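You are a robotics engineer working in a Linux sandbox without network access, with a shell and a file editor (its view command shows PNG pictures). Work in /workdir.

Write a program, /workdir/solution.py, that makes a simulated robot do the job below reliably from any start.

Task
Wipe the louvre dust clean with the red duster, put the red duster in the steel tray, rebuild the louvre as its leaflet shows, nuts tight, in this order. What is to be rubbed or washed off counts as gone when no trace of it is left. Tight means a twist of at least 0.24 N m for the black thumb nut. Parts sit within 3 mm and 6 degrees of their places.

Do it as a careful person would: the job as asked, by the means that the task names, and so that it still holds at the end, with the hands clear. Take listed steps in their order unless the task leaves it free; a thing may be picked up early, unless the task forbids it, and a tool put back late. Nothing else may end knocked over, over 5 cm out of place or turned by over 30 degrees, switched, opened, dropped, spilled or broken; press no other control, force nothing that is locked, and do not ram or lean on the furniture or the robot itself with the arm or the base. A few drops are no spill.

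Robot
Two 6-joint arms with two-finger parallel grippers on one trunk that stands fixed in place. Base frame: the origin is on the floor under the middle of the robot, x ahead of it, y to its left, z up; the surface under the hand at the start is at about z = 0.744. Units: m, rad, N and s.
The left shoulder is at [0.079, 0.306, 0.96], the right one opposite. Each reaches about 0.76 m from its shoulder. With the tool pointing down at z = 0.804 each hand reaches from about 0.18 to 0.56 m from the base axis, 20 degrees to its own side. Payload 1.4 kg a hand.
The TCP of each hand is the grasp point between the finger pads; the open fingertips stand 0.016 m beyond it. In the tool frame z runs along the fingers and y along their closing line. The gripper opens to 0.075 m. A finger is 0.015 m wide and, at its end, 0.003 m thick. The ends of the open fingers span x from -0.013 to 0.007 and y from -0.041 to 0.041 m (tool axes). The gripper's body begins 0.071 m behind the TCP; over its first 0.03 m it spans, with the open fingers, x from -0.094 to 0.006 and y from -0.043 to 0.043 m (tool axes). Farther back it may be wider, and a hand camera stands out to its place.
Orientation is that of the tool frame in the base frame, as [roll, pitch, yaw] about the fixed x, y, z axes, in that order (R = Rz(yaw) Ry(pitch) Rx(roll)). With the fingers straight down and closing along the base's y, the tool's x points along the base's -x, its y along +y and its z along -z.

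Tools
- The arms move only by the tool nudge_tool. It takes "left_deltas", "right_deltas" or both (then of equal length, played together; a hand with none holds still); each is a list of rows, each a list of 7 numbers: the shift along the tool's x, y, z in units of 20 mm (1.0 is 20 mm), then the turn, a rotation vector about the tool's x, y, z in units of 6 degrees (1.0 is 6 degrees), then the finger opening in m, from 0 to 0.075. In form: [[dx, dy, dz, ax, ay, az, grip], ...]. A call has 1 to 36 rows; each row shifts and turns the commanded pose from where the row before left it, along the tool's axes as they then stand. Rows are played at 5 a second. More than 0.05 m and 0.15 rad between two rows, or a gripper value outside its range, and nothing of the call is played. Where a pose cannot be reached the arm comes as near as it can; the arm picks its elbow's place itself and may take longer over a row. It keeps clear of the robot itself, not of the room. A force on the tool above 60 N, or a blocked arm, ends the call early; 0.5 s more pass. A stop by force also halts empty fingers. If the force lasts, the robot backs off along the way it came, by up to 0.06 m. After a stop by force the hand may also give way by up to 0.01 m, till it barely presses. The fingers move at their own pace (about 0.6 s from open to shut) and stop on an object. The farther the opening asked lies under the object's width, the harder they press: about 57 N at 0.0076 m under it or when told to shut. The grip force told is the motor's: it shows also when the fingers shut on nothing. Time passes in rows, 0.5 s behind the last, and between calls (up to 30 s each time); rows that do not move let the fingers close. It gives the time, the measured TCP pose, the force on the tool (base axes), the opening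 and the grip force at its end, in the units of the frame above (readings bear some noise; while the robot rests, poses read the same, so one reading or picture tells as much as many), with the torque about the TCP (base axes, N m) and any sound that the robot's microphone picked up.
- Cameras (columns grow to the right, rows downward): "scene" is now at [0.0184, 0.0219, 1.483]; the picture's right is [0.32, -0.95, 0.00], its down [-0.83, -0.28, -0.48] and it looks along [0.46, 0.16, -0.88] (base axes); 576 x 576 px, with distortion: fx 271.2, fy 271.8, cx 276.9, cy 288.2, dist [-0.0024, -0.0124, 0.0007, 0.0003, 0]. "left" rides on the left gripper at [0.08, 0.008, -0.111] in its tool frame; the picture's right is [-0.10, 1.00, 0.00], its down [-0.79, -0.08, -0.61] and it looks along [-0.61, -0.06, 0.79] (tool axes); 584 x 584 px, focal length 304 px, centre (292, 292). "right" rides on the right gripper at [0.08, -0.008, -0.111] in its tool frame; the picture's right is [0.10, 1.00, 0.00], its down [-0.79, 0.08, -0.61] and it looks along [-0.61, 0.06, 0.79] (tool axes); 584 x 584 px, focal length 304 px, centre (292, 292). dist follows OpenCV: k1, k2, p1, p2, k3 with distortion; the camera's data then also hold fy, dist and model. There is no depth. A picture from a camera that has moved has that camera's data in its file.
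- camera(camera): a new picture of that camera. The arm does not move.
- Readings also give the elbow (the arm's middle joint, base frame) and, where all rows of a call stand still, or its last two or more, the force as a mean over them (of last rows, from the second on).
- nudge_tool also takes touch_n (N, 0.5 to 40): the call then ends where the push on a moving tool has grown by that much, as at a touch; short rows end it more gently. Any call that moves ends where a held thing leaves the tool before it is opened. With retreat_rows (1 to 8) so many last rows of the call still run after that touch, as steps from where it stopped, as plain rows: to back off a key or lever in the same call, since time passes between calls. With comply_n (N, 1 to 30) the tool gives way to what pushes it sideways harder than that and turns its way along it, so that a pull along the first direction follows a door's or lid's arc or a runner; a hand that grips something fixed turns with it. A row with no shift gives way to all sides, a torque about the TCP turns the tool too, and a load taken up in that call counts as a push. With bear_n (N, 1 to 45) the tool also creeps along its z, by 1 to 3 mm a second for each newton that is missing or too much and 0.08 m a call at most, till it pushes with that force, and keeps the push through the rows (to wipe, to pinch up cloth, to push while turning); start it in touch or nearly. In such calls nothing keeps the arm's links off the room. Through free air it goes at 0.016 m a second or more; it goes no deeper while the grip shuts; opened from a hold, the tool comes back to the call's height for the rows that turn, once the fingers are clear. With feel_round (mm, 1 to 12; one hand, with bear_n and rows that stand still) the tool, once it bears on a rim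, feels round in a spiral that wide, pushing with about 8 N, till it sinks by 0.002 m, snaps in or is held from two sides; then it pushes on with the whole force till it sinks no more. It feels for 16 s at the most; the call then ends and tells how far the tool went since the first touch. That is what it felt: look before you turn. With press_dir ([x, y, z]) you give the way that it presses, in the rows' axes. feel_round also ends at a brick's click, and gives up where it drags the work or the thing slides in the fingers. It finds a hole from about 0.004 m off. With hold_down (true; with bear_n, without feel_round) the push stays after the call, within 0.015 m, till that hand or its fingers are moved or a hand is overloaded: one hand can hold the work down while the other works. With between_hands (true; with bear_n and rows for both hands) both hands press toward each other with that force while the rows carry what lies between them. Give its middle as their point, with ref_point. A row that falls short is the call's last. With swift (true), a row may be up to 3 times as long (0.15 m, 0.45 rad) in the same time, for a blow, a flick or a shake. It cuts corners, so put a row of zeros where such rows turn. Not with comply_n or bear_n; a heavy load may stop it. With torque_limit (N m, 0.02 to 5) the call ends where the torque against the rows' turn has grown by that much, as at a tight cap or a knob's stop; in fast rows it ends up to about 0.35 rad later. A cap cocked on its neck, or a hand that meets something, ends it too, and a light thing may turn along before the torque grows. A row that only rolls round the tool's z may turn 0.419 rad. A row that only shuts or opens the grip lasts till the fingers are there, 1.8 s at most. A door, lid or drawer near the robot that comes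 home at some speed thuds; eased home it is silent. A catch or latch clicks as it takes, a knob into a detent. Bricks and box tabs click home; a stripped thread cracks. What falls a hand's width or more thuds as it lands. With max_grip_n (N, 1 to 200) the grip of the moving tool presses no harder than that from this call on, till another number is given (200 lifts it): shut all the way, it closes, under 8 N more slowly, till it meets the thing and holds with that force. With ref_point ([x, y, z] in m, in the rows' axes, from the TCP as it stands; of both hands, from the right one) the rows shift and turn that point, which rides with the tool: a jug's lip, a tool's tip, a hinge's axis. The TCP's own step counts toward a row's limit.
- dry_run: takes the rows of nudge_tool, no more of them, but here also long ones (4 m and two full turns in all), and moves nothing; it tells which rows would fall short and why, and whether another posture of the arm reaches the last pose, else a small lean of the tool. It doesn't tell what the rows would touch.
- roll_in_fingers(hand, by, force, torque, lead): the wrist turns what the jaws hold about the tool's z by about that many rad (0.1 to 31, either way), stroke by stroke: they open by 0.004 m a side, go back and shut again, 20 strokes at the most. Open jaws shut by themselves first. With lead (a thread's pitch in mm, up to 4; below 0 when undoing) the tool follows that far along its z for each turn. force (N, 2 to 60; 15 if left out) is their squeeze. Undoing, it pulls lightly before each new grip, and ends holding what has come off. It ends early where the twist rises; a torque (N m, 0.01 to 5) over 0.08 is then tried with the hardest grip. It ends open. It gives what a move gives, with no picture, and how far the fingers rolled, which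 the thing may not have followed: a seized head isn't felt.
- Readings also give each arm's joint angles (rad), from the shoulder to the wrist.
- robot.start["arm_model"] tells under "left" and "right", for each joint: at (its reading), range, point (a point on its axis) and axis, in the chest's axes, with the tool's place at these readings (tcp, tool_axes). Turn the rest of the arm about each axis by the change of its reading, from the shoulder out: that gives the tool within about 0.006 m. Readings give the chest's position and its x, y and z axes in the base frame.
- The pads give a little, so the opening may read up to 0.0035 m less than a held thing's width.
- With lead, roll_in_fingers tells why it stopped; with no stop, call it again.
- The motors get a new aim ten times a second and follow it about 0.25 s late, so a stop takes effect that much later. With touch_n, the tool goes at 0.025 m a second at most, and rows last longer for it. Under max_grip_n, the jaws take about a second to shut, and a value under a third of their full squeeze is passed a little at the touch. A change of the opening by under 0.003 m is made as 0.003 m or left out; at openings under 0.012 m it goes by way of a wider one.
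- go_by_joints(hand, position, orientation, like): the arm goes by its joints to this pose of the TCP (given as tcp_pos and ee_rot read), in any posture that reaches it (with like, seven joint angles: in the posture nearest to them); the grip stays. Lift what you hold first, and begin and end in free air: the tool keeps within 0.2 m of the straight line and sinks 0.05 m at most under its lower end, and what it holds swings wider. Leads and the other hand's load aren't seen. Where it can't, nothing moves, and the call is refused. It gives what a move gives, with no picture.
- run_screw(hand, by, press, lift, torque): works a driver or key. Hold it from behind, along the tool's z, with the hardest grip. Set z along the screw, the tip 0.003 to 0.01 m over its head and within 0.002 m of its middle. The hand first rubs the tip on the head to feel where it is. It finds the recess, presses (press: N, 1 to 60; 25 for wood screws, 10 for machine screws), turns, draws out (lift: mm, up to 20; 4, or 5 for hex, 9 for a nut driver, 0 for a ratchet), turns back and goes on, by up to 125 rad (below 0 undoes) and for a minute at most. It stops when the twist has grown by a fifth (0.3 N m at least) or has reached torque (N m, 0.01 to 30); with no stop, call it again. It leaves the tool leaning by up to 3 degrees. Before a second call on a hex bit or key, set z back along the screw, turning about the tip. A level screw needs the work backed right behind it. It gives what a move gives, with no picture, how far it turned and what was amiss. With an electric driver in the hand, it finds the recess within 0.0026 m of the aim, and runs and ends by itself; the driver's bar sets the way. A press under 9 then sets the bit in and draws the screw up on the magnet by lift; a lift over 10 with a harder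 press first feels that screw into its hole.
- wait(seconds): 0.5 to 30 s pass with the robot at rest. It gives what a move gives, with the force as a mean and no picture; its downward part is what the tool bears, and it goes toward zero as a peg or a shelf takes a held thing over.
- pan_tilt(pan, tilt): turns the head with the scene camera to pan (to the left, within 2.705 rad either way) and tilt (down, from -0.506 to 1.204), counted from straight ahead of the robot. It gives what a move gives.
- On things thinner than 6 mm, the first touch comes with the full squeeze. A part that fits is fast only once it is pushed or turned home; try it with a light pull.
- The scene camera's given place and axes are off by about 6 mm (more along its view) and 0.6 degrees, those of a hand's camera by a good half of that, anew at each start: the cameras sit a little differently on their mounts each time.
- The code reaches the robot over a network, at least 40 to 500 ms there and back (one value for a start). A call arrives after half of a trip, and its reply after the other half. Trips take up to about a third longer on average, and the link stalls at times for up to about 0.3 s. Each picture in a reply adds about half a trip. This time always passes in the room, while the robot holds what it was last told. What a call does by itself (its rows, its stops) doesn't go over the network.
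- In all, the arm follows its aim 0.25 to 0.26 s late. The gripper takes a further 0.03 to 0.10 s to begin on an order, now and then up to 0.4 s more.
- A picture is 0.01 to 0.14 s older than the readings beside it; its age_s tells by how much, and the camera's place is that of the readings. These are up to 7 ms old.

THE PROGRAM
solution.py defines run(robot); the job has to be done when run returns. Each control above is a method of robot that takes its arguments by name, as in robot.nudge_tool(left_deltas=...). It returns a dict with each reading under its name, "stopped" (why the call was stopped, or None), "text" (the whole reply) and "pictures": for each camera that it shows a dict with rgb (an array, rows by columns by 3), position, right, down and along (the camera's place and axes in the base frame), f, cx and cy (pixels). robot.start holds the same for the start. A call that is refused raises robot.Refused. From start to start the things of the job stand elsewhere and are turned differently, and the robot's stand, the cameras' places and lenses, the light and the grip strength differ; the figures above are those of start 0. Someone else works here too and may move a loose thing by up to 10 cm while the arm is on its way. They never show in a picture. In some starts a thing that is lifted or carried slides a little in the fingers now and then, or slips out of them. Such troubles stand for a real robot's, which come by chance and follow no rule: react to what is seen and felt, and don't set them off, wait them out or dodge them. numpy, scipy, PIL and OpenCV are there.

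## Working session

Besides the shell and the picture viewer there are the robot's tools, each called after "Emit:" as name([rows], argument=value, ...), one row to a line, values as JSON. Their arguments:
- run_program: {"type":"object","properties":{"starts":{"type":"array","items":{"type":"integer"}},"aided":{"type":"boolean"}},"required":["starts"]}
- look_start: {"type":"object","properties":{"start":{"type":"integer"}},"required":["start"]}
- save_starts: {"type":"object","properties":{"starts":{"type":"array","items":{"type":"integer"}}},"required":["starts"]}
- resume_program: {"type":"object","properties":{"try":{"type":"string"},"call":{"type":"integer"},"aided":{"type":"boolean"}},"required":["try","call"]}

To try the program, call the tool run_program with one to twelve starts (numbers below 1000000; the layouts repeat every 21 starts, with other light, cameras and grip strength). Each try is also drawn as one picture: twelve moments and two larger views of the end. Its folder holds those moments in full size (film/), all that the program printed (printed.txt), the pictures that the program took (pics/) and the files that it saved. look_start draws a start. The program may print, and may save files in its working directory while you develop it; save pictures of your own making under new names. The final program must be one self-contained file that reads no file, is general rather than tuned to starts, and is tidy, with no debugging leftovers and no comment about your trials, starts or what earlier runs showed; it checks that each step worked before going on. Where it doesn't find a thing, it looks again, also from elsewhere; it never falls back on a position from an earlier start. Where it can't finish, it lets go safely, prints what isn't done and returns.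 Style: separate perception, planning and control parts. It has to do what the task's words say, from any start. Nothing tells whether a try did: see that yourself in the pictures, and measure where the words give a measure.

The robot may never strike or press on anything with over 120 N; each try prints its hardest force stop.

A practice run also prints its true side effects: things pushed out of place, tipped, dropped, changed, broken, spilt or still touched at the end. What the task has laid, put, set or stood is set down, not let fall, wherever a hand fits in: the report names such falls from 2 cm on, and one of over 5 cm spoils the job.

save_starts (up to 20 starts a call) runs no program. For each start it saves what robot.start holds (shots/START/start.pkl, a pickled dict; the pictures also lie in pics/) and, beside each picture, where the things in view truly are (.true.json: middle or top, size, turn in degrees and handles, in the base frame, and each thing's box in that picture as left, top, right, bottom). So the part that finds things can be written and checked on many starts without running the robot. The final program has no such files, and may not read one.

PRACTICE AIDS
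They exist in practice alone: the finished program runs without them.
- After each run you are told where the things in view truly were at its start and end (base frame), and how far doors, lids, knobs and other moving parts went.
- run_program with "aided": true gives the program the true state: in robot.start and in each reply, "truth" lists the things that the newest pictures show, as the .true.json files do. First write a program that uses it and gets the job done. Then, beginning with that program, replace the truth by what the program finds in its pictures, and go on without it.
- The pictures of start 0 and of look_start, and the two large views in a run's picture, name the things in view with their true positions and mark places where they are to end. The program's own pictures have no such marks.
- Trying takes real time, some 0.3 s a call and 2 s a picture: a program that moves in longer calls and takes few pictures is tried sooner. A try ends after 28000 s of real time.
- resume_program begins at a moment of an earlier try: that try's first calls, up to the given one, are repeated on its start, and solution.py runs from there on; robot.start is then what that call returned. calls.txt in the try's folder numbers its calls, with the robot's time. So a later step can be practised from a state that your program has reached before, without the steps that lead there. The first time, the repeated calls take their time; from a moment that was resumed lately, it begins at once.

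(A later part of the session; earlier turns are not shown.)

```bash
cd /workdir && cat src/70_arm.py src/90_job.py
```

```text
# ======================================================================================================
# Control: moving one arm
# ======================================================================================================


class Trouble(Exception):
    """A step did not go as it should."""


class Arm:
    """Plays joint paths as rows of nudge_tool and keeps track of the commanded pose.

    The joints stick a few millimetres short of their aim. Rocking them ever less about the aim
    brings them to rest on it.
    """

    ROW_SHIFT, ROW_TURN, ROWS = 0.045, 0.14, 36
    LAG = np.array([5, 13, 8, 7, 8, 8]) * 0.001
    ROCKING = np.array([0.6, 0, 0, 0, 1, 1])
    SETTLING = np.r_[np.linspace(0.022, 0.004, 8) * (-1) ** np.arange(8), 0]

    def __init__(self, robot, name, side):
        self.robot, self.name, self.kinematics = robot, name, Kinematics(side)
        self.calibration, self.whites, self.parked, self.lag = None, [], False, self.LAG
        self.take(robot.start)
        self.aim, self.grip = self.reading, Hand.OPEN
        self.told_mount = inv(self.reading) @ Picture(robot.start["pictures"][name]).told

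    def take(self, reply):
        def value(key):
            return reply[f"{self.name}_{key}"]

        self.reading = pose(value("tcp_pos"), Rotation.from_euler("xyz", value("ee_rot")).as_matrix())
        self.q = self.kinematics.inverse(self.reading)
        self.opening, self.squeeze = value("gripper_width"), value("gripper_force")
        self.force, self.moment = np.array(value("wrist_force")), np.array(value("moment"))
        self.angles, self.stopped = value("joint angles"), reply["stopped"]

    @property
    def tool(self):
        return self.calibration.tool(self.q)

    @property
    def aimed_joints(self):
        return self.kinematics.inverse(self.aim)

    def links(self):
        joints = apply(self.calibration.base(self.calibration.values), self.kinematics.chain(self.q)[0])
        return [(joints[i], joints[i + 1]) for i in (1, 2, 3)]

    def blocks(self):
        """The links and the hand, with some room round them."""
        hand = Box(self.tool @ pose([0.005, 0, 0.03]), (0.24, 0.15, 0.26))
        return [Box.round_line(a, b, 0.05) for a, b in self.links()] + [hand]

    def silhouette(self):
        """Convex sets of points that cover the arm in a picture."""
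        ball = np.array([way for way in itertools.product((-1, 0, 1), repeat=3) if any(way)])
        ball = 0.058 * ball / norm(ball)[:, None]
        hand = Hand.blocks_in_view(self.opening) + [Hand.MOTOR.corners(), np.vstack([Hand.CAMERA.corners(), Hand.MOTOR.corners()[:4]])]
        return [np.vstack([a + ball, b + ball]) for a, b in self.links()] + [apply(self.tool, points) for points in hand]

    def rows_to(self, joints, grips, longest):
        aims, rows, last = self.kinematics.forward(joints), [], self.aim
        for aim, grip in zip(aims, grips):
            step = untwist(inv(last) @ aim)
            pieces = int(max(norm(step[3:]) / self.ROW_SHIFT, norm(step[:3]) / self.ROW_TURN) / longest) + 1
            for piece in blend(last, aim, np.arange(1, pieces + 1) / pieces):
                step = untwist(inv(last) @ piece)
                rows.append(([*step[3:] / 0.02, *step[:3] / (6 * DEG), grip], piece))
                last = piece
        return rows

    def anchor(self):
        """Rows count from the commanded pose, which no reading tells and which the robot may shift. This sets it anew."""
        orientation = Rotation.from_matrix(self.aim[:3, :3]).as_euler("xyz")
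        try:
            self.take(self.robot.go_by_joints(hand=self.name, position=place_of(self.aim).tolist(),
                                              orientation=orientation.tolist(), like=list(self.angles)))
        except self.robot.Refused as refusal:
            raise Trouble(f"a move was refused: {refusal}") from None

    def play(self, joints, grip=None, may_stop=False, **options):
        """Runs through joint angles, one row each. Tells whether all rows ran."""
        grips = np.broadcast_to(self.grip if grip is None else grip, len(joints)).clip(0, Hand.OPEN)
        rows = self.rows_to(np.asarray(joints), grips, 3 if options.get("swift") else 1)
        self.parked = False
        for first in range(0, len(rows), self.ROWS):
            deltas, aims = zip(*rows[first:first + self.ROWS])
            try:
                self.take(self.robot.nudge_tool(**{f"{self.name}_deltas": np.round(deltas, 6).tolist()}, **options))
            except self.robot.Refused as refusal:
                raise Trouble(f"a move was refused: {refusal}") from None
            self.aim, self.grip = self.reading if self.stopped else aims[-1], deltas[-1][6]
            if self.stopped and may_stop:
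                return False
            if self.stopped:
                raise Trouble(f"the {self.name} arm stopped: {self.stopped}")
        return True

    def paced(self, path, speed=1.0):
        """A dense joint path thinned out to rows that start and end gently."""
        steps = untwist(inv(self.kinematics.forward(path[:-1])) @ self.kinematics.forward(path[1:]))
        effort = np.r_[0, np.cumsum(np.maximum(norm(steps[:, 3:]) / self.ROW_SHIFT, norm(steps[:, :3]) / self.ROW_TURN) + 1e-9)]
        count = int(1.25 * effort[-1] / speed) + 2
        shares = 0.6 * np.arange(1, count + 1) / count + 0.4 * eased(count)
        return np.stack([np.interp(shares * effort[-1], effort, column) for column in path.T], 1)

    def led(self, tools):
        """Rows through true poses, each joint's aim leading by as much as that joint lags."""
        joints = self.calibration.joints(tools)
        leads = [np.zeros(6)]
        for step in np.diff(np.vstack([self.q, joints]), axis=0):
            leads.append(np.clip(leads[-1] + step / 0.008, -1, 1))
        return joints + self.lag * leads[1:] * np.abs(leads[1:])

    def line(self, tool, step=0.005):
        way = untwist(inv(self.tool) @ tool)
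        count = int(max(norm(way[3:]) / step, norm(way[:3]) / (6 * step))) + 1
        return self.led(blend(self.tool, tool, np.arange(1, count + 1) / count))

    def glide(self, tool, grip=None, step=0.005):
        """Moves straight to a true pose through free air, and learns from where the joints come to rest."""
        way = self.calibration.joints(tool) - self.q
        self.play(self.line(tool, step), grip)
        short = (self.calibration.joints(tool) - self.q) * np.sign(way)
        self.lag = np.clip(self.lag + 0.25 * np.clip(short, -0.006, 0.006) * (np.abs(way) > 0.025), 0.5 * self.LAG, 1.8 * self.LAG)

    def press(self, tool, step=0.005):
        """Moves straight toward a pose that something may keep it from reaching."""
        self.play(self.line(tool, step))

    def miss(self, tool):
        """From a true pose to the tool's own: turn and shift, in the room's axes."""
        return np.r_[rotvec(self.tool[:3, :3] @ tool[:3, :3].T), place_of(self.tool) - place_of(tool)]

    def settle(self, tool, tolerance=0.0007, tries=4):
        """Rocks the joints that move the tool sideways, ever less, until they rest where this pose wants them."""
        joints = self.calibration.joints(tool)
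        for _ in range(tries):
            aside = untwist(inv(tool) @ self.calibration.tool(np.where(self.ROCKING, self.q, joints)))
            if norm(aside[3:]) + 0.06 * norm(aside[:3]) < tolerance:
                break
            middle = np.where(self.ROCKING, joints, self.aimed_joints)
            self.play(middle + np.outer(self.SETTLING, self.ROCKING))

    def poise(self, tool, point, tolerance, tries=4):
        """Comes down to a pose until a point that rides with the tool is plumb above where it should be."""
        for attempt in range(tries):
            self.glide(raised(tool, 0.018), step=0.008)
            self.settle(raised(tool, 0.018), tolerance, 2)
            self.glide(tool)
            if norm((apply(self.tool, [point]) - apply(tool, [point]))[0, :2]) < tolerance * (1 + attempt / 4):
                break

    def set_fingers(self, opening, force=200):
        self.play([self.aimed_joints], opening, max_grip_n=force)


# ======================================================================================================
# The job
# ======================================================================================================


class Job:
    """The task's steps in their order. Each one checks its result, and raises Trouble to be tried again."""

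    TRIES = 4
    STOCK = {DUSTER: 1, TRAY: 1, STRIP: 2, VANE: 9, BAR: 1, NUT: 4}

    def __init__(self, robot):
        self.robot, self.workplace = robot, None
        self.steps = [("finding the louvre and its parts", "look_round"), ("wiping the dust off", "wipe"),
                      ("putting the duster in the tray", "stow_duster"), ("clearing the frame's opening", "clear_opening")]
        self.steps += [(f"fitting vane {i + 1}", "fit", VANE, pose([0, v, 0])) for i, v in enumerate(SLOTS)]
        self.steps += [("fitting the tie bar", "fit", BAR, flat_pose(0, 0, 0.008, np.pi / 2))]
        self.steps += [(f"fitting the {name} trim strip", "fit", STRIP, flat_pose(u, 0, 0.006, np.pi / 2))
                       for name, u in (("far", STUDS[0, 0]), ("near", STUDS[2, 0]))]
        self.steps += [(f"fitting and tightening nut {i + 1}", "screw_on", pose([*stud, 0.019])) for i, stud in enumerate(STUDS)]

    def look_round(self):
        if self.workplace is None:
            self.workplace = Workplace(self.robot)
            self.room, self.fitter, self.wiper = self.workplace.room, Fitter(self.workplace), Wiper(self.workplace)
        self.workplace.clear_view()
        self.workplace.find(self.STOCK)

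    def wipe(self):
        for depth in (0.003, 0.006, 0.009):
            self.wiper.fetch_for(self.wiper.stroke_ends())
            self.wiper.wipe(depth)
            if not self.wiper.dust_left():
                return
        raise Trouble("some dust is still to be seen")

    def stow_duster(self):
        if not self.room.all_of(TRAY):
            raise Trouble("the tray is not to be found")
        tray = self.room.all_of(TRAY)[0]
        floor = place_of(tray.place) - (TRAY.size[2] - 0.004) * UP
        self.wiper.fetch_for([floor + 0.02 * UP])
        self.wiper.lay(floor)
        if not any(cloth.lies_in(tray) for cloth in self.room.all_of(DUSTER)):
            raise Trouble("the duster does not lie inside the tray")

    def clear_opening(self):
        """Nuts that lie inside the frame would be shut in by the vanes, so they are set aside first."""
        opening = np.stack(grid((-0.07, 0.07), (-0.13, 0.13), [TABLE]), -1)
        arm = self.workplace.nearest_arm(np.zeros(3))
        for _ in range(5):
            self.workplace.use(arm)
            self.workplace.take_stock(self.workplace.look(arm, opening, nearest=0.18), [NUT], np.array([-0.1, 0.1, -0.16, 0.16]))
            inside = [nut for nut in self.room.all_of(NUT) if (np.abs(place_of(nut.place)[:2]) < (0.085, 0.135)).all()]
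            if not inside:
                return
            spots = free_spots(self.room, [arm.calibration], 0.05) or free_spots(self.room, [arm.calibration], 0.03)
            self.fitter.take(inside, [pose(spot + NUT.size[2] * UP) for spot in spots])
            self.fitter.set_down()
        raise Trouble("a nut still lies inside the frame")

    def fetch(self, part, goal):
        self.workplace.find({part: 1})
        things = self.room.all_of(part)
        if not things:
            raise Trouble(f"no {part.name} is to be found")
        things = [thing for thing in things if thing.on_frame] or things
        if part is VANE:
            things = sorted(things, key=lambda thing: -thing.place[1, 3])[:1]
        self.fitter.take(things, [goal])

    def fit(self, part, goal):
        if not self.fitter.holding:
            self.fetch(part, goal)
        arm, thing = self.fitter.grasp.arm, self.fitter.grasp.thing
        if not self.fitter.insert():
            raise Trouble(f"the {part.name} does not go into its seat")
        self.fitter.release()
        if not self.fitter.sits_right(arm, thing, SEATS[part].rest):
            raise Trouble(f"the {part.name} is not seen down in its seat")

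    def screw_on(self, goal):
        def on_stud():
            return [nut for nut in self.room.all_of(NUT, fitted=True) if norm(place_of(nut.place) - place_of(goal)) < 0.01]

        if not on_stud():
            self.fit(NUT, goal)
        nut = on_stud()[0]
        driver = NutDriver(self.workplace, nut)
        tight = driver.run_down()
        if not (self.fitter.sits_right(driver.arm, nut) and tight):
            raise Trouble("the nut has not come down tight")

    def recover(self):
        """Backs the hands off the work, and forgets a part that a hand has lost."""
        if self.fitter.grasp and not self.fitter.holding:
            self.fitter.grasp.arm.set_fingers(self.fitter.grasp.arm.opening + 0.012)
            self.room.things.remove(self.room.held)
            self.fitter.grasp = self.room.held = None
        for arm in self.workplace.arms:
            if arm.tool[2, 3] < 0.06:
                arm.press(within_reach(arm.calibration, raised(arm.tool, 0.07 - arm.tool[2, 3])), step=0.008)

    def do(self, action, *arguments):
        """Tries a step a few times. Gives what was wrong in the end, or None."""
        problem = None
        for attempt in range(self.TRIES):
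            try:
                if attempt and self.workplace:
                    self.recover()
                return getattr(self, action)(*arguments)
            except Trouble as trouble:
                problem = str(trouble)
        return problem

    def finish(self):
        """Puts down what a hand may still hold, and takes the hands clear."""
        if self.fitter.holding:
            self.fitter.put_back()
        if self.wiper.has_duster():
            self.wiper.lay(place_of(self.room.held.place) - DUSTER.size[2] * UP)
        for arm in self.workplace.arms:
            self.workplace.park(arm)

    def run(self):
        problem = None
        while self.steps and not problem:
            problem = self.do(*self.steps[0][1:])
            if not problem:
                self.steps.pop(0)
        if self.workplace:
            self.do("finish")
        if problem:
            print(f"Not done, as {problem}: " + ", ".join(step[0] for step in self.steps) + ".")


def run(robot):
    Job(robot).run()
```

```bash
cd /workdir && cat src/65_grasps.py src/80_cell.py
```

```text
# ======================================================================================================
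# Planning: how to hold a part
# ======================================================================================================


class Grip:
    """How one kind of part may be held: how far from its middle, how deep, with how much room, how hard.

    The hand may roll aside to reach farther. A tall part then squares up between the pads, a wide one stays as it lies.
    """

    PAD = np.array([-0.5, 0, 11]) * MM
    TILTS = np.arange(0, 41, 5) * DEG

    def __init__(self, part, offsets, depth, room, force, turns=2, rolls=(0,)):
        self.part, self.depth, self.force, self.rolls = part, depth * MM, force, np.array(rolls) * DEG
        self.opening, self.squares_up = part.size[1] + room * MM, part.size[2] > part.size[1]
        self.turns = pose(rotation=rot_about(2, np.arange(turns) * 2 * np.pi / turns))
        self.offsets, self.tilts = grid(np.array(offsets) * MM, self.TILTS)
        self.costs = 2 * (self.tilts - 8 * DEG) ** 2 + np.abs(self.offsets - self.offsets[0]) / 0.04

    def between_pads(self, place):
        """The part's pose in tool axes once the pads have shut on it."""
        along = place[:3, 0] * [1, 0, 1] / np.hypot(place[0, 0], place[2, 0])
        up = np.cross(along, place[:3, 1] * ([0, 1, 0] if self.squares_up else 1))
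        axes = np.c_[along, np.cross(up, along), up] / [1, norm(up), norm(up)]
        return pose([place[0, 3], axes[1, 2] * self.part.size[2] / 2, place[2, 3]], axes)

    def holds(self, roll=0.0):
        """The tool's poses in the part's axes."""
        axes = tool_axes(0.0, self.tilts, roll)
        tips = np.vstack(Hand.fingers(Hand.FINGER_BLOCKS[0], self.part.size[1]))
        position = np.outer(self.offsets, [-1, 0, 0]) - axes @ self.PAD
        position[:, 2] = -self.depth - (axes @ tips.T)[:, 2].min(1)
        return pose(position, axes)


GRIPS = {grip.part: grip for grip in (
    Grip(VANE, offsets=(28, 15, 0), depth=16, room=18, force=30),
    Grip(BAR, offsets=(70, 98, 42), depth=13, room=15, force=45, rolls=(0, -9, 9, -18, 18)),
    Grip(STRIP, offsets=(72, 44, 14, 126), depth=8, room=14, force=50, rolls=(0, -5, 5)),
    Grip(NUT, offsets=(0,), depth=11, room=12, force=20, turns=24))}
HOVER = 0.06


def hand_costs(room, calibration, tools, opening, without):
    """How awkward it is to come down to each tool pose; infinite where it cannot be done."""
    flat = tools.reshape(-1, 4, 4)
    joints = calibration.rough_joints(np.stack([flat, raised(flat, HOVER)]))
    slack = calibration.kinematics.slack(joints).min(0)
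    reached = (slack > 0.03) & (norm(place_of(flat)[:, :2] - place_of(calibration.root)[:2]) > 0.16)
    costs = np.where(reached, 1.5 * soft(-slack, -0.25, 0) ** 2 + 0.2 * joints[0, :, 5] ** 2, np.inf)
    if reached.any():
        gaps = np.min([room.clearance(raised(flat[reached], height), opening, without, table=False)
                       for height in (0, 0.015, HOVER)], 0)
        costs[reached] += np.where(gaps > 0.0005, 3 * soft(-gaps, -0.007, 0) ** 2, np.inf)
    return costs.reshape(tools.shape[:-2])


class Grasp:
    """The best way for one arm to take a thing so that it can be set down at one of the goals."""

    def __init__(self, room, arm, thing, goals):
        self.arm, self.thing, self.grip, self.cost = arm, thing, GRIPS[thing.part], np.inf
        grip = self.grip
        goals = (np.array(goals)[:, None] @ grip.turns).reshape(-1, 4, 4)
        for roll in grip.rolls:
            holds = grip.holds(roll)
            ends = raised(goals[:, None] @ (grip.holds() if grip.squares_up else holds), 0.003)
            here = hand_costs(room, arm.calibration, (thing.place @ grip.turns)[:, None] @ holds, grip.opening, [thing])
            there = hand_costs(room, arm.calibration, ends, thing.part.size[1] + 0.008, [thing])
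            costs = here.min(0) + there.min(0) + grip.costs + 8 * abs(roll)
            best = costs.argmin()
            if costs[best] < self.cost:
                self.cost, self.hold = costs[best], holds[best]
                self.turn, self.goal = grip.turns[here[:, best].argmin()], goals[there[:, best].argmin()]

    @property
    def tool(self):
        return self.thing.place @ self.turn @ self.hold


def best_grasp(room, arms, things, goals):
    """The cheapest grasp of any of the things, with a preference for the arm that is at work."""
    return min((Grasp(room, arm, thing, goals) for arm in arms for thing in things),
               key=lambda grasp: grasp.cost + 0.8 * grasp.arm.parked)


def free_spots(room, calibrations, room_needed, without=(), most=4):
    """A few bare places on the table, well apart from each other and as handy as can be for all these arms."""
    points = np.stack(grid(np.arange(-0.08, 0.31, 0.02), span(0.54, 0.02), [TABLE]), -1)
    blocks = room.leaflet + room.low_blocks(without) + [Box.between(-0.1, 0.1, -0.15, 0.15, TABLE, 0)]
    points = points[room.distance(points[:, None], blocks, 1.0) > room_needed]
    costs = np.max([np.abs(norm((points - place_of(calibration.root))[:, :2]) - 0.38) for calibration in calibrations], 0)
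    spots = []
    for point in points[np.argsort(costs + 0.3 * norm(points))]:
        if len(spots) < most and all(norm(point - spot) > 0.06 for spot in spots):
            spots.append(point)
    return spots


def stopovers(room, arms, part, goals):
    """Places where a part can be put down on its way, and from which a hand gets it to one of the goals."""
    if part is NUT:
        places = [pose(spot + NUT.size[2] * UP) for spot in free_spots(room, [arm.calibration for arm in arms], 0.035, most=6)]
    else:
        places = [flat_pose(u, 0, part.size[2], np.pi / 2) for u in (-0.045, 0.045) if part is not VANE]
    return [place for place in places if np.isfinite(best_grasp(room, arms, [Thing(part, place)], goals).cost)]


def heading_to(calibration, point):
    outward = point - place_of(calibration.root)
    return np.arctan2(outward[1], outward[0])


def within_reach(calibration, tool):
    """The pose, drawn toward the shoulder as far as it takes to reach it."""
    inward = -rot_about(2, heading_to(calibration, place_of(tool)))[:, 0]
    tools = shifted(tool, np.outer(np.arange(0, 0.2, 0.005), inward))
    return tools[np.argmax(calibration.kinematics.slack(calibration.rough_joints(tools)) > 0.03)]


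def lookout(room, calibration, tool, shifts):
    """The first pose, of those shifted (ahead, aside, up) from a tool pose, that the open hand can take."""
    aside = np.cross(UP, np.cross(tool[:3, 1], UP))
    tools = shifted(tool, np.array(shifts) * MM @ [np.cross(aside, UP), aside, UP])
    fine = calibration.kinematics.slack(calibration.rough_joints(tools)) > 0.03
    fine &= room.clearance(tools, Hand.OPEN) > 0.012
    return tools[fine.argmax()] if fine.any() else raised(tool, HOVER)


class Turning:
    """The longest stroke in which an arm can turn a nut that sits on its stud."""

    OPENING = 0.04

    def __init__(self, room, arm, nut):
        self.arm, self.place, self.cost = arm, pose(place_of(nut.place)), np.inf
        yaws = heading_to(arm.calibration, place_of(nut.place)) + span(110, 5) * DEG
        holds = raised(GRIPS[NUT].holds(), 0.0015)
        tools = (self.place @ flat_pose(0, 0, 0, yaws))[:, None] @ holds
        free = hand_costs(room, arm.calibration, tools, self.OPENING, [nut] + room.all_of(STRIP, fitted=True)) < 3
        for hold, tilt, column in zip(holds, Grip.TILTS, free.T):
            stroke = yaws[largest_patch(column)]
            stroke = stroke[np.abs(stroke - np.median(stroke)) < 85 * DEG] if len(stroke) else stroke
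            cost = 3 / np.ptp(stroke) + 3 * tilt ** 2 if len(stroke) > 6 else np.inf
            if cost < self.cost:
                self.cost, self.hold, self.first, self.last = cost, hold, stroke[-1], stroke[0]

    def tools(self, yaws):
        return self.place @ flat_pose(0, 0, 0, yaws) @ self.hold


def on_fingertips(points, axes):
    return pose(points - axes @ [0, 0, Hand.TIP], axes)


class Pinch:
    """The best way for an arm to pinch up the duster, as near its middle as it can."""

    OPENING = 0.05

    def __init__(self, room, arm, cloth):
        middle, heading = place_of(cloth.place), heading_to(arm.calibration, place_of(cloth.place))
        inner = cloth.points[cloth.hem_distances >= min(0.018, 0.7 * cloth.hem_distances.max())]
        aims = middle - np.outer(np.arange(0, 0.061, 0.015), rot_about(2, heading)[:, 0])
        spots = inner[norm(inner[:, None, :2] - aims[:, :2]).argmin(0)] * [1, 1, 0] + (TABLE + 0.002) * UP
        index, yaws, tilts = grid(range(len(spots)), heading + span(45, 15) * DEG, np.arange(0, 45, 4) * DEG)
        tools = on_fingertips(spots[index], tool_axes(yaws, tilts))
        under = [tray for tray in room.all_of(TRAY) if norm(place_of(tray.place) - middle) < 0.08]
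        costs = hand_costs(room, arm.calibration, tools, self.OPENING, [cloth] + under)
        costs += 2 * tilts ** 2 + (norm((spots[index] - middle)[:, :2]) / 0.03) ** 2
        self.arm, self.cloth, self.tool, self.cost = arm, cloth, tools[costs.argmin()], costs.min()


def leaning(room, arm, points, without=()):
    """The tool axes with which the shut fingertips get best to all these points, and their cost."""
    points = np.array(points)
    farthest = points[norm(points - place_of(arm.calibration.root)).argmax()]
    yaws, tilts, spins = grid(heading_to(arm.calibration, farthest) + span(20, 20) * DEG, np.arange(0, 66, 5) * DEG, span(90, 45) * DEG)
    axes = tool_axes(yaws, tilts) @ rot_about(2, spins)
    without = [*without, *room.all_of(DUSTER), *room.all_of(TRAY)]
    costs = hand_costs(room, arm.calibration, on_fingertips(points[:, None], axes), 0.01, without)
    costs = costs.max(0) + 2 * tilts ** 2 + 0.3 * spins ** 2
    return axes[costs.argmin()], costs.min()


class Drag:
    """How an arm can draw a nut over the table with its fingertips, to where it can be grasped for one of the goals."""

    def __init__(self, room, arm, nut, goals):
        self.arm, self.thing, self.cost = arm, nut, np.inf
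        top = place_of(nut.place)
        if np.isinf(leaning(room, arm, [top], [nut])[1]):
            return
        turns, lengths = grid(span(150, 30) * DEG, (0.03, 0.06, 0.1, 0.14))
        ways = rot_about(2, heading_to(arm.calibration, top) + turns)[:, :, 0] * -lengths[:, None]
        tracks = top + ways[:, None] * np.linspace(0, 1, 15)[:, None] - 0.008 * UP
        gaps = room.distance(tracks.reshape(-1, 1, 3), room.blocks([nut])).reshape(len(ways), -1)
        free = (gaps.min(1) >= np.minimum(gaps[:, 0] - 0.001, 0.018)) & (gaps[:, -1] > 0.022) & (tracks[:, -1, 0] > -0.12)
        for way in ways[free][np.argsort((np.abs(turns) + 5 * lengths)[free])]:
            if Grasp(room, arm, Thing(NUT, shifted(nut.place, way)), goals).cost < 3:
                self.way, (self.axes, self.cost) = way, leaning(room, arm, [top, top + way], [nut])
                if np.isfinite(self.cost):
                    break

    @property
    def tool(self):
        return on_fingertips(place_of(self.thing.place), self.axes)


# ======================================================================================================
# Control: looking, and moving through the room
# ======================================================================================================


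SURVEY = [np.stack(grid(u + span(0.1, 0.025), v + span(0.125, 0.025), [TABLE]), -1)
          for u, v in ((0, 0.47), (0, 0.3), (0.24, 0.47), (0.26, 0.22), (0.26, 0), (0.26, -0.25), (0, -0.3), (0.03, -0.47))]


class Workplace:
    """The two arms, the cameras and what is known of the room. One arm works while the other is parked."""

    def __init__(self, robot):
        self.robot = robot
        self.arms = [Arm(robot, "left", 1), Arm(robot, "right", -1)]
        self.scene_whites, self.refuted = [], []
        self.base = inv(self.frame_in_base())
        self.room = Room(self.base)
        for arm in self.arms:
            mount = camera_mount(Picture(robot.start["pictures"][arm.name]), arm.reading, arm.opening)
            arm.calibration = Calibration(arm.kinematics, self.base, mount)
        self.room.table, self.room.leaflet = find_furniture(self.scene_picture(robot.start))

    def clear_view(self):
        """Parks both arms, turns the head to the frame and takes stock of the furniture."""
        frame = place_of(inv(self.base))
        self.robot.pan_tilt(pan=float(np.arctan2(frame[1], frame[0] + 0.05) / 2), tilt=1.0)
        for arm in self.arms[::-1]:
            self.park(arm)
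        table, self.room.leaflet = find_furniture(self.scene_picture())
        if table[3] > self.room.table[3] + 0.05:
            self.arms[0].parked = False
        self.room.table = np.r_[table[0], max(table[1], self.room.table[1]), table[2], max(table[3], self.room.table[3])]
        if not self.arms[0].parked:
            self.clear_view()

    def frame_in_base(self):
        place = find_frame(Picture(self.robot.start["pictures"]["scene"]))
        for pan in (0.0, 0.6, -0.6):
            if place is None:
                self.robot.pan_tilt(pan=pan, tilt=1.0)
                place = find_frame(Picture(self.robot.camera(camera="scene")["pictures"]["scene"]))
        if place is None:
            raise Trouble("the louvre's frame is not to be seen")
        return place

    def screens(self):
        """Blocks that may hide the frame's edges."""
        blocks = [thing.box(0.001) for thing in self.room.things if thing.fitted]
        return blocks + [Box(raised(block.middle, 0.011), (0.009, 0.009, 0.022)) for block in STUD_BLOCKS]

    def register(self, picture, doubt, whites):
        """Sets a picture's camera pose by the frame's edges and its colours by the frame's white."""
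        fit = Fit(picture, FRAME, pose(), doubt, picture.camera, self.screens())
        found = fit.matched > 40 and fit.share > 0.55
        if found:
            picture.camera = inv(fit.place) @ picture.camera
            white = white_in(picture, self.screens())
            whites += [] if white is None else [white]
        picture.balance(np.median(whites, 0) if whites else np.ones(3))
        return fit if found else None

    def scene_picture(self, reply=None):
        picture = Picture((reply or self.robot.camera(camera="scene"))["pictures"]["scene"])
        picture.camera = self.base @ picture.told
        picture.cover(self.arms[0].silhouette() + self.arms[1].silhouette() + [self.room.platform.corners()], 6)
        self.register(picture, spread(0.5, 5), self.scene_whites)
        return picture

    def picture(self, arm):
        """A picture from a hand's camera. Each one that shows the frame also improves the arm's calibration."""
        picture = Picture(self.robot.camera(camera=arm.name)["pictures"][arm.name])
        arm.q = arm.kinematics.inverse(picture.told @ inv(arm.told_mount))
        picture.camera = arm.calibration.camera(arm.q)
        blocks = [apply(arm.tool, corners) for corners in Hand.blocks_in_view(arm.opening)]
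        picture.cover(blocks, 3)
        picture.cover(self.other(arm).silhouette() + [self.room.platform.corners()], 10)
        fit = self.register(picture, 2.25 * arm.calibration.doubt(arm.q), arm.whites)
        if fit:
            arm.calibration.learn(arm.q, picture.camera, fit.information)
        return picture

    def way_to(self, arm, joints, load=None, grip=None):
        """Rows that take an arm to these joint angles round all that stands in the room."""
        opening = max(arm.opening, grip or 0)
        path, gap = route(self.room, arm.calibration, arm.aimed_joints, joints, opening, load)
        return arm.paced(path, 1.0 if load is None else 0.7)

    def travel(self, arm, tool, load=None, grip=None):
        arm.play(self.way_to(arm, arm.calibration.joints(tool), load, grip), grip)
        arm.anchor()

    def park(self, arm):
        if not arm.parked:
            self.room.idle_arm = self.other(arm).blocks()
            arm.play(self.way_to(arm, parking_place(self.room, arm.calibration)))
            arm.parked = True
        self.room.idle_arm = arm.blocks()

    def other(self, arm):
        return self.arms[arm is self.arms[0]]

    def use(self, arm):
        """Clears the way for an arm, and calibrates it before its first work."""
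        self.park(self.other(arm))
        if not arm.calibration.views:
            self.calibrate(arm)

    def look(self, arm, points, **wishes):
        joints, _ = viewpoint(self.room, arm.calibration, arm.q, points, **wishes)
        if joints is None:
            raise Trouble(f"the {arm.name} hand finds no place to look from")
        arm.play(self.way_to(arm, joints, grip=Hand.OPEN), Hand.OPEN)
        return self.picture(arm)

    def calibrate(self, arm):
        outward = -place_of(arm.calibration.root)
        heading, side = np.arctan2(outward[1], outward[0]), arm.kinematics.side
        whole = [(-0.1, -0.13, 0), (-0.1, 0.13, 0), (0.15, 0.13, 0), (0.15, -0.13, 0)]
        self.look(arm, whole, nearest=0.3, gap=0.06)
        for u, v, turn, nearest in ((0.06, 0.1, 55, 0.2), (-0.04, 0.1, -15, 0.17), (0.05, -0.06, -55, 0.2), (0.1, 0, 10, 0.24)):
            self.look(arm, (u, side * v, 0), yaw=heading + side * turn * DEG, nearest=nearest, gap=0.04)
        if len(arm.calibration.views) < 3:
            raise Trouble(f"the {arm.name} camera does not find the frame")

    def take_stock(self, picture, parts, area=None):
        """Puts what a picture shows of these kinds of things in place of what was known of them there."""
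        room, fresh = self.room, []
        area = room.table if area is None else area
        for part in parts:
            view = picture if part is DUSTER else picture.without(room.all_but(part))
            known = [thing for thing in room.all_of(part) if not thing.on_frame]
            found = things_in(view, part, area)
            for old in known:
                points = apply(old.place, part.skin())
                in_sight = view.shows(points) & (points[:, :2] > area[::2]).all(1) & (points[:, :2] < area[1::2]).all(1)
                if in_sight.mean() > 0.85 or any(new.is_same_as(old) for new in found):
                    room.things.remove(old)
            room.things += found
            fresh += found
        return fresh

    def overview(self, parts):
        for arm in self.arms:
            self.park(arm)
        picture = self.scene_picture()
        for thing in self.take_stock(picture, parts):
            if any(norm(place_of(thing.place) - place) < 0.015 for place in self.refuted):
                self.room.things.remove(thing)
        return picture

    def nearest_arm(self, point):
        return min(self.arms, key=lambda arm: norm(place_of(arm.calibration.root) - point))

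    def find(self, wanted):
        """Looks until as many loose things of each kind are known as wanted: from above, then with the hands."""
        def lacking():
            return [part for part, count in wanted.items() if len(self.room.all_of(part)) < count]

        if lacking():
            picture = self.overview(lacking())
            for points in sorted(SURVEY, key=lambda points: picture.shows(points, FRAME_BLOCKS).mean()):
                if lacking():
                    arm = self.nearest_arm(points.mean(0))
                    self.use(arm)
                    self.take_stock(self.look(arm, points, nearest=0.22, gap=0.05), lacking())
```

```bash
cd /workdir && cat dev/log.py dev/job.py dev/build.py; cat sm lg; ./sm 019
```

```text
import pickle as _pk,time as _time,os as _os,traceback as _tb
np.set_printoptions(precision=2,suppress=True,linewidth=200)
SC=np.array([57.3]*3+[1000]*3)
_LOG=open('log.txt','w');_N=[0];_PICS=[];_T0=_time.time();_CELL=[None]
def LOG(*a): print(f'[{_N[0]}]',*a,file=_LOG,flush=True)
def P6(T): return np.r_[place_of(T)*1000,yaw_of(T)/DEG].round(1)
def TL(T):
    R=T[:3,:3];yaw=np.arctan2(-R[0,1],R[1,1]);return f'{(place_of(T)*1000).round(1)} yaw {yaw/DEG:.1f} tilt {np.arcsin(np.clip(-R[2,0],-1,1))/DEG:.1f} roll {np.arcsin(R[2,1])/DEG:.1f}'
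class Spy:
    def __init__(s,robot): s.r=robot;s.start=robot.start;s.Refused=robot.Refused;s.truth={};s.t=0;s.last=robot.start;s.note(robot.start)
    def note(s,r):
        s.t=r.get('t',s.t)
        for t in r.get('truth',[]): s.truth[(t['name'],tuple(np.round(t.get('centre') or t['top'],2)))]=t
    def watch(s,r):
        c=_CELL[0];old=s.__dict__.setdefault('seen',[])
        for t in r.get('truth',[]):
            if not c or t['name'] in('red duster','louvre dust'): continue
            p=apply(c.base,[t.get('centre') or t['top']])[0];same=[o for o in old if o[0]==t['name'] and norm(o[1]-p)<0.013]
            o=min(same,key=lambda o:norm(o[1]-p)) if same else None
            if o is None: old.append([t['name'],p])
            elif norm(o[1]-p)>0.002:
                if p[2]<-0.008 and o[1][2]<-0.008: LOG('  MOVED',t['name'].split()[-1],(o[1]*1000).round()[:2],'by',((p-o[1])*1000).round(),t.get('tilt'))
                o[1]=p
    def __getattr__(s,n):
        f=getattr(s.r,n)
        def g(**k):
            try: r=f(**k)
            except Exception as e: LOG('REFUSED',n,e);raise
            _N[0]+=1;s.note(r);s.watch(r);s.last=r
            if r.get('stopped'): LOG('STOPPED',n,r['stopped'],{a:b for a,b in k.items() if 'deltas' not in a})
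            for line in r['text'].split('\n'):
                key=line.split(':')[0]
                if not(key in r and key not in('sound',) or line.startswith(('t:','truth')) or not line.strip()) and n!='camera': LOG('TEXT',line[:300])
            return r
        return g
def wrap_method(cls,name,after):
    f=getattr(cls,name)
    def g(self,*a,**k):
        r=f(self,*a,**k);after(self,r,*a,**k);return r
    setattr(cls,name,g)
def _keep(cell,p,*a,**k):
    name=a[0].name if a and isinstance(a[0],Arm) else 'scene';arm=a[0] if name!='scene' else None
    _PICS.append(dict(n=_N[0],cam=name,camera=p.camera,blind=np.packbits(p.blind>0),shape=p.blind.shape,white=np.median((arm.whites if arm else cell.scene_whites) or [np.ones(3)],0),tool=arm.tool if arm else None,opening=arm.opening if arm else None,things=[(t.part.name,t.place,t.fitted) for t in cell.room.things],fits=[]));p.rec=_PICS[-1];_CELL[0]=cell
    if arm: LOG('pic',name,TL(arm.tool),'frame',getattr(p,'frame',None),'rest',arm.calibration.rest*SC)
wrap_method(Workplace,'picture',_keep);wrap_method(Workplace,'scene_picture',_keep)
def _fit(f,r,picture,shape,*a,**k):
    if shape is FRAME: picture.frame=(f.matched,f.seen)
    elif hasattr(picture,'rec') and hasattr(shape,'name'): picture.rec['fits'].append((shape.name,f.place,f.matched,f.seen))
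wrap_method(Fit,'__init__',_fit)
def dump(robot,**extra):
    c=_CELL[0];_pk.dump(dict(pics=_PICS,truth=list(robot.truth.values()),base=c and c.base,table=c and c.room.table,leaflet=c and [(b.middle,b.half) for b in c.room.leaflet],**extra),open('data.pkl','wb'))
class _Pk(_pk.Pickler):
    def persistent_id(s,o):
        if isinstance(o,Spy): return 'ROBOT'
        if isinstance(o,Grip): return 'GRIPS[%s]'%s.persistent_id(o.part)
        if isinstance(o,(type,Part,Shape)):
            for k,v in globals().items():
                if v is o and (not isinstance(o,type) or o.__module__==Box.__module__): return k
def checkpoint(obj,robot,name=''):
    with open(f'state{_N[0]}.pkl','wb') as f: _Pk(f,2).dump((obj,robot.truth))
    LOG('=== CHECKPOINT',name,'t',robot.t,'real',round(_time.time()-_T0))
def restore(robot):
    if 'RESUME' not in globals(): return None
    class U(_pk.Unpickler):
        def persistent_load(s,k): return robot if k=='ROBOT' else eval(k)
    obj,robot.truth=U(open(f'/workdir/runs/{RESUME[0]}/state{RESUME[1]}.pkl','rb')).load();_N[0]=RESUME[1];return obj
def TRUE(c,name,near):
    r=c.robot
    if not hasattr(c,'Fi'):
        d=[t for t in r.truth.values() if t['name']=='louvre dust']
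        if not d: return ''
        c.Fi=pose([-0.0015,0.001,0])@inv(flat_pose(*d[0]['centre'],-yaw_of(c.base))@pose([-0.135,0,0]))
    ts=sorted([(apply(c.Fi,[t['centre']])[0],t) for t in r.last.get('truth',[]) if name in t['name'] and 'centre' in t],key=lambda x:norm(x[0]-near))[:1]
    return ['true']+[((p*1000).round(1).tolist(),t.get('tilt')) for p,t in ts]
def before(cls,name,fn):
    f=getattr(cls,name)
    def g(self,*a,**k): fn(self,*a,**k);return f(self,*a,**k)
    setattr(cls,name,g)
_LF=[None]
wrap_method(Fit,'__init__',lambda f,r,*a,**k:_LF.__setitem__(0,f))
FT=lambda:f'fit {_LF[0].matched}/{_LF[0].seen}/{_LF[0].total} {(_LF[0].motion*SC).round(1)}'
Trouble.__init__=lambda s,*a:LOG('TROUBLE',*a)
before(Job,'do',lambda j,*a:checkpoint(j,j.robot,j.steps[0][0] if j.steps and a[0]!='finish' else 'finish'))
wrap_method(Workplace,'take_stock',lambda c,r,p,parts,*a:LOG('stock',' '.join(f'{t.part.name.split()[-1]}({t.place[0,3]*1000:.0f},{t.place[1,3]*1000:.0f})' for t in r),[len(c.room.all_of(P)) for P in Job.STOCK]))
before(Fitter,'pick',lambda s,g:LOG('grasp',g.arm.name,round(g.cost,2),TL(g.tool),'->',TL(g.goal@g.hold)))
wrap_method(Arm,'set_fingers',lambda a,r,*x:LOG('fingers',a.opening,a.squeeze))
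wrap_method(Arm,'press',lambda a,r,T,**k:LOG(' press',(a.miss(T)*SC).round(1)[3:],a.force[2]))
wrap_method(Arm,'poise',lambda a,r,T,*x:LOG(' poise',(a.miss(T)*SC).round(1)[2:]))
wrap_method(Fitter,'carry',lambda s,r,h:LOG('held',FT(),TRUE(s.workplace,s.grasp.thing.part.name,place_of(_LF[0].place)),'mine',P6(_LF[0].place@pose([0,0,-s.grasp.thing.part.size[2]/2]))))
wrap_method(Fitter,'swing_onto_far_stud',lambda s,r,*a:LOG('swung',r,FT()))
wrap_method(Fitter,'sits_right',lambda s,r,a,t,*x:LOG('sits',r,FT(),TRUE(s.workplace,t.part.name,place_of(t.place))))
wrap_method(Arm,'settle',lambda a,r,T,*x:'VERB' in globals() and LOG('  settle q',((a.q-a.calibration.joints(T))*1000).round(),'aim',((a.aimed_joints-a.calibration.joints(T))*1000).round(),'lag',(a.lag*1000).round()))
before(Fitter,'drag',lambda s,g:LOG('drag',g.arm.name,round(g.cost,2),TL(g.tool),g.way))
_TW=[]
wrap_method(NutDriver,'stroke',lambda s,r,*a:_TW.append(round(float(r),2)))
wrap_method(NutDriver,'tighten',lambda s,r:_TW.append(('T',r,float(s.arm.moment[2]))))
def _rd(s,r): LOG('driven',r,s.arm.name,round((s.turning.first-s.turning.last)/DEG),TL(s.turning.tools(0.))[-20:],_TW);_TW.clear()
wrap_method(NutDriver,'run_down',_rd)
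before(Wiper,'take',lambda s,p:LOG('pinch',p.arm.name,round(p.cost,2),TL(p.tool),P6(p.cloth.place)))
wrap_method(Wiper,'wipe',lambda s,r,d:LOG('wiped',TL(s.arm.tool)))
wrap_method(Wiper,'dust_left',lambda s,r:LOG('dust left',r))
wrap_method(Cloth,'lies_in',lambda s,r,t:LOG('in tray',r,(lambda l:((np.abs(l)<TRAY.size[:2]/2+0.008).all(1).mean().round(2),l.mean(0)*1000))(apply(inv(t.place),s.points)[:,:2])))
def _wrapf(name,after):
    f=globals()[name]
    def g(*a,**k):
        r=f(*a,**k);after(r,*a,**k);return r
    globals()[name]=g
_wrapf('dust_in',lambda r,p:LOG('dust',r[0].mean().round(2),r[1].sum()))
_wrapf('route',lambda r,*a:r[1]<0.003 and LOG('ROUTE GAP',round(r[1]*1000,1)))
def run(robot):
    robot=Spy(robot)
    try:
        job=restore(robot) or Job(robot)
        if 'STEPS' in globals(): job.steps=STEPS(job.steps)
        job.run();LOG('END t',robot.t,'real',round(_time.time()-_T0),'left',len(job.steps))
    except Exception: LOG(_tb.format_exc());print(_tb.format_exc()[-200:])
    dump(robot)
"""build.py [devfile ...]: concatenates src/*.py (and dev files) into solution.py; lib.py always gets src alone."""
import glob,sys
src=''.join(open(f).read() for f in sorted(glob.glob('/workdir/src/*.py')))
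open('/workdir/dev/lib.py','w').write(src)
if sys.argv[1:]!=['lib']:
    open('/workdir/solution.py','w').write(src+''.join('\n\n'+(open('/workdir/dev/'+f).read() if f.endswith('.py') else f+'\n') for f in sys.argv[1:]))
#!/usr/bin/env python
"""sm run-prefix: one line per start with calls per step and anything odd"""
import sys,glob,re
for d in sorted(glob.glob('/workdir/runs/%s*'%sys.argv[1])):
    out=[];last=None
    for l in open(d+'/log.txt'):
        m=re.match(r'\[(\d+)\] (.*)',l)
        if not m: out.append('\n'+l.rstrip()[:150]);continue
        n,t=m.groups();t=re.sub(r' +',' ',t).replace('[ ','[').replace('. ',' ').replace('.]',']')
        if 'CHECKPOINT' in t:
            w=t.split(' t ')[0].split()[2:];out.append(f"{w[-1] if not w[-1].isdigit() else w[-2][0]+w[-1]}@{n}")
        elif re.search('TROUBLE|STOPPED|REFUSED|ROUTE|TEXT|END|Traceback|^drag',t) or 'MOVED' in t and max(abs(float(x)) for x in t.split('by [')[1].split(']')[0].split())>5:
            t=t.replace('TROUBLE ','!')[:110]
            if t!=last: out.append(f'<{n} {t.strip()}>')
            last=t
    print(d.split('/')[-1],' '.join(out),'\n')
#!/usr/bin/env python
"""lg run from to [pic]: compact log"""
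import sys,glob,re
d=sorted(glob.glob('/workdir/runs/%s*'%sys.argv[1]),key=len)[0];a,b=int(sys.argv[2]),int(sys.argv[3]);o=''
for l in open(d+'/log.txt'):
    m=re.match(r'\[(\d+)\] (.*)',l)
    if m and a<=int(m[1])<=b and (len(sys.argv)>4 or not m[2].startswith('pic')):
        t=re.sub(r' +',' ',m[2]).replace('[ ','[').replace(' ]',']').replace('. ',' ').replace('.]',']').replace('=== CHECKPOINT ','== ').replace('.0,',',').replace(',','').replace('-0 ','0 ').replace('np.float64','')
        o+=(' |'+t.replace(' press ','') if t.startswith(' press') else f'\n{m[1]} {t}'[:230])
print(o)
019_start0 parts@0 off@5 tray@33 opening@42 v1@65 v2@90 <97 MOVED vane [-13 240] by [-0 -6 -1] 20> v3@113 v4@138 <167 !the vane does not go into its seat> v5@181 v6@204 v7@244 v8@267 v9@288 bar@309 <339 !the tie bar is not seen down in its seat> <382 !the tie bar does not go into its seat> strip@425 strip@468 n1@514 n2@571 n3@625 n4@679 finish@729 <730 END t 1497.8 real 1462 left 0> 

019_start13 parts@0 off@44 tray@69 <78 !the duster does not lie inside the tray> <95 MOVED tray [26 -461] by [-4 -12 0] None> opening@95 v1@97 v2@132 v3@155 v4@182 v5@214 v6@242 <242 !no hand can get at the vane> finish@246 <247 END t 474.1 real 732 left 11> 

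019_start4 parts@0 off@5 tray@39 opening@48 v1@50 <80 MOVED vane [-6 118] by [-0 0 -11] 3> v2@87 <105 MOVED vane [-7 91] by [-0 0 -13] 0> v3@110 <126 MOVED vane [-6 63] by [-0 0 -12] 0> v4@131 <154 !the vane does not go into its seat> <165 MOVED vane [-6 35] by [1 -1 -9] 3> v5@172 <195 MOVED vane [-6 7] by [-0 0 -13] 1> v6@200 <228 MOVED vane [-6 -21] by [1 0 -10] 1> v7@233 <255 !the vane does not go into its seat> <298 MOVED vane [-4 -50] by [0 -0 6] 0> <299 MOVED vane [-4 -50] by [-0 0 -6] 0> <305 !the vane does not go into its seat> finish@305 <305 ROUTE GAP -11.0> <314 END t 562.1 real 812 left 10> 

019_start9 parts@0 off@5 tray@39 opening@48 v1@68 <100 !the vane does not go into its seat> finish@151 <151 ROUTE GAP -12.1> <160 END t 357.4 real 564 left 16> 
```

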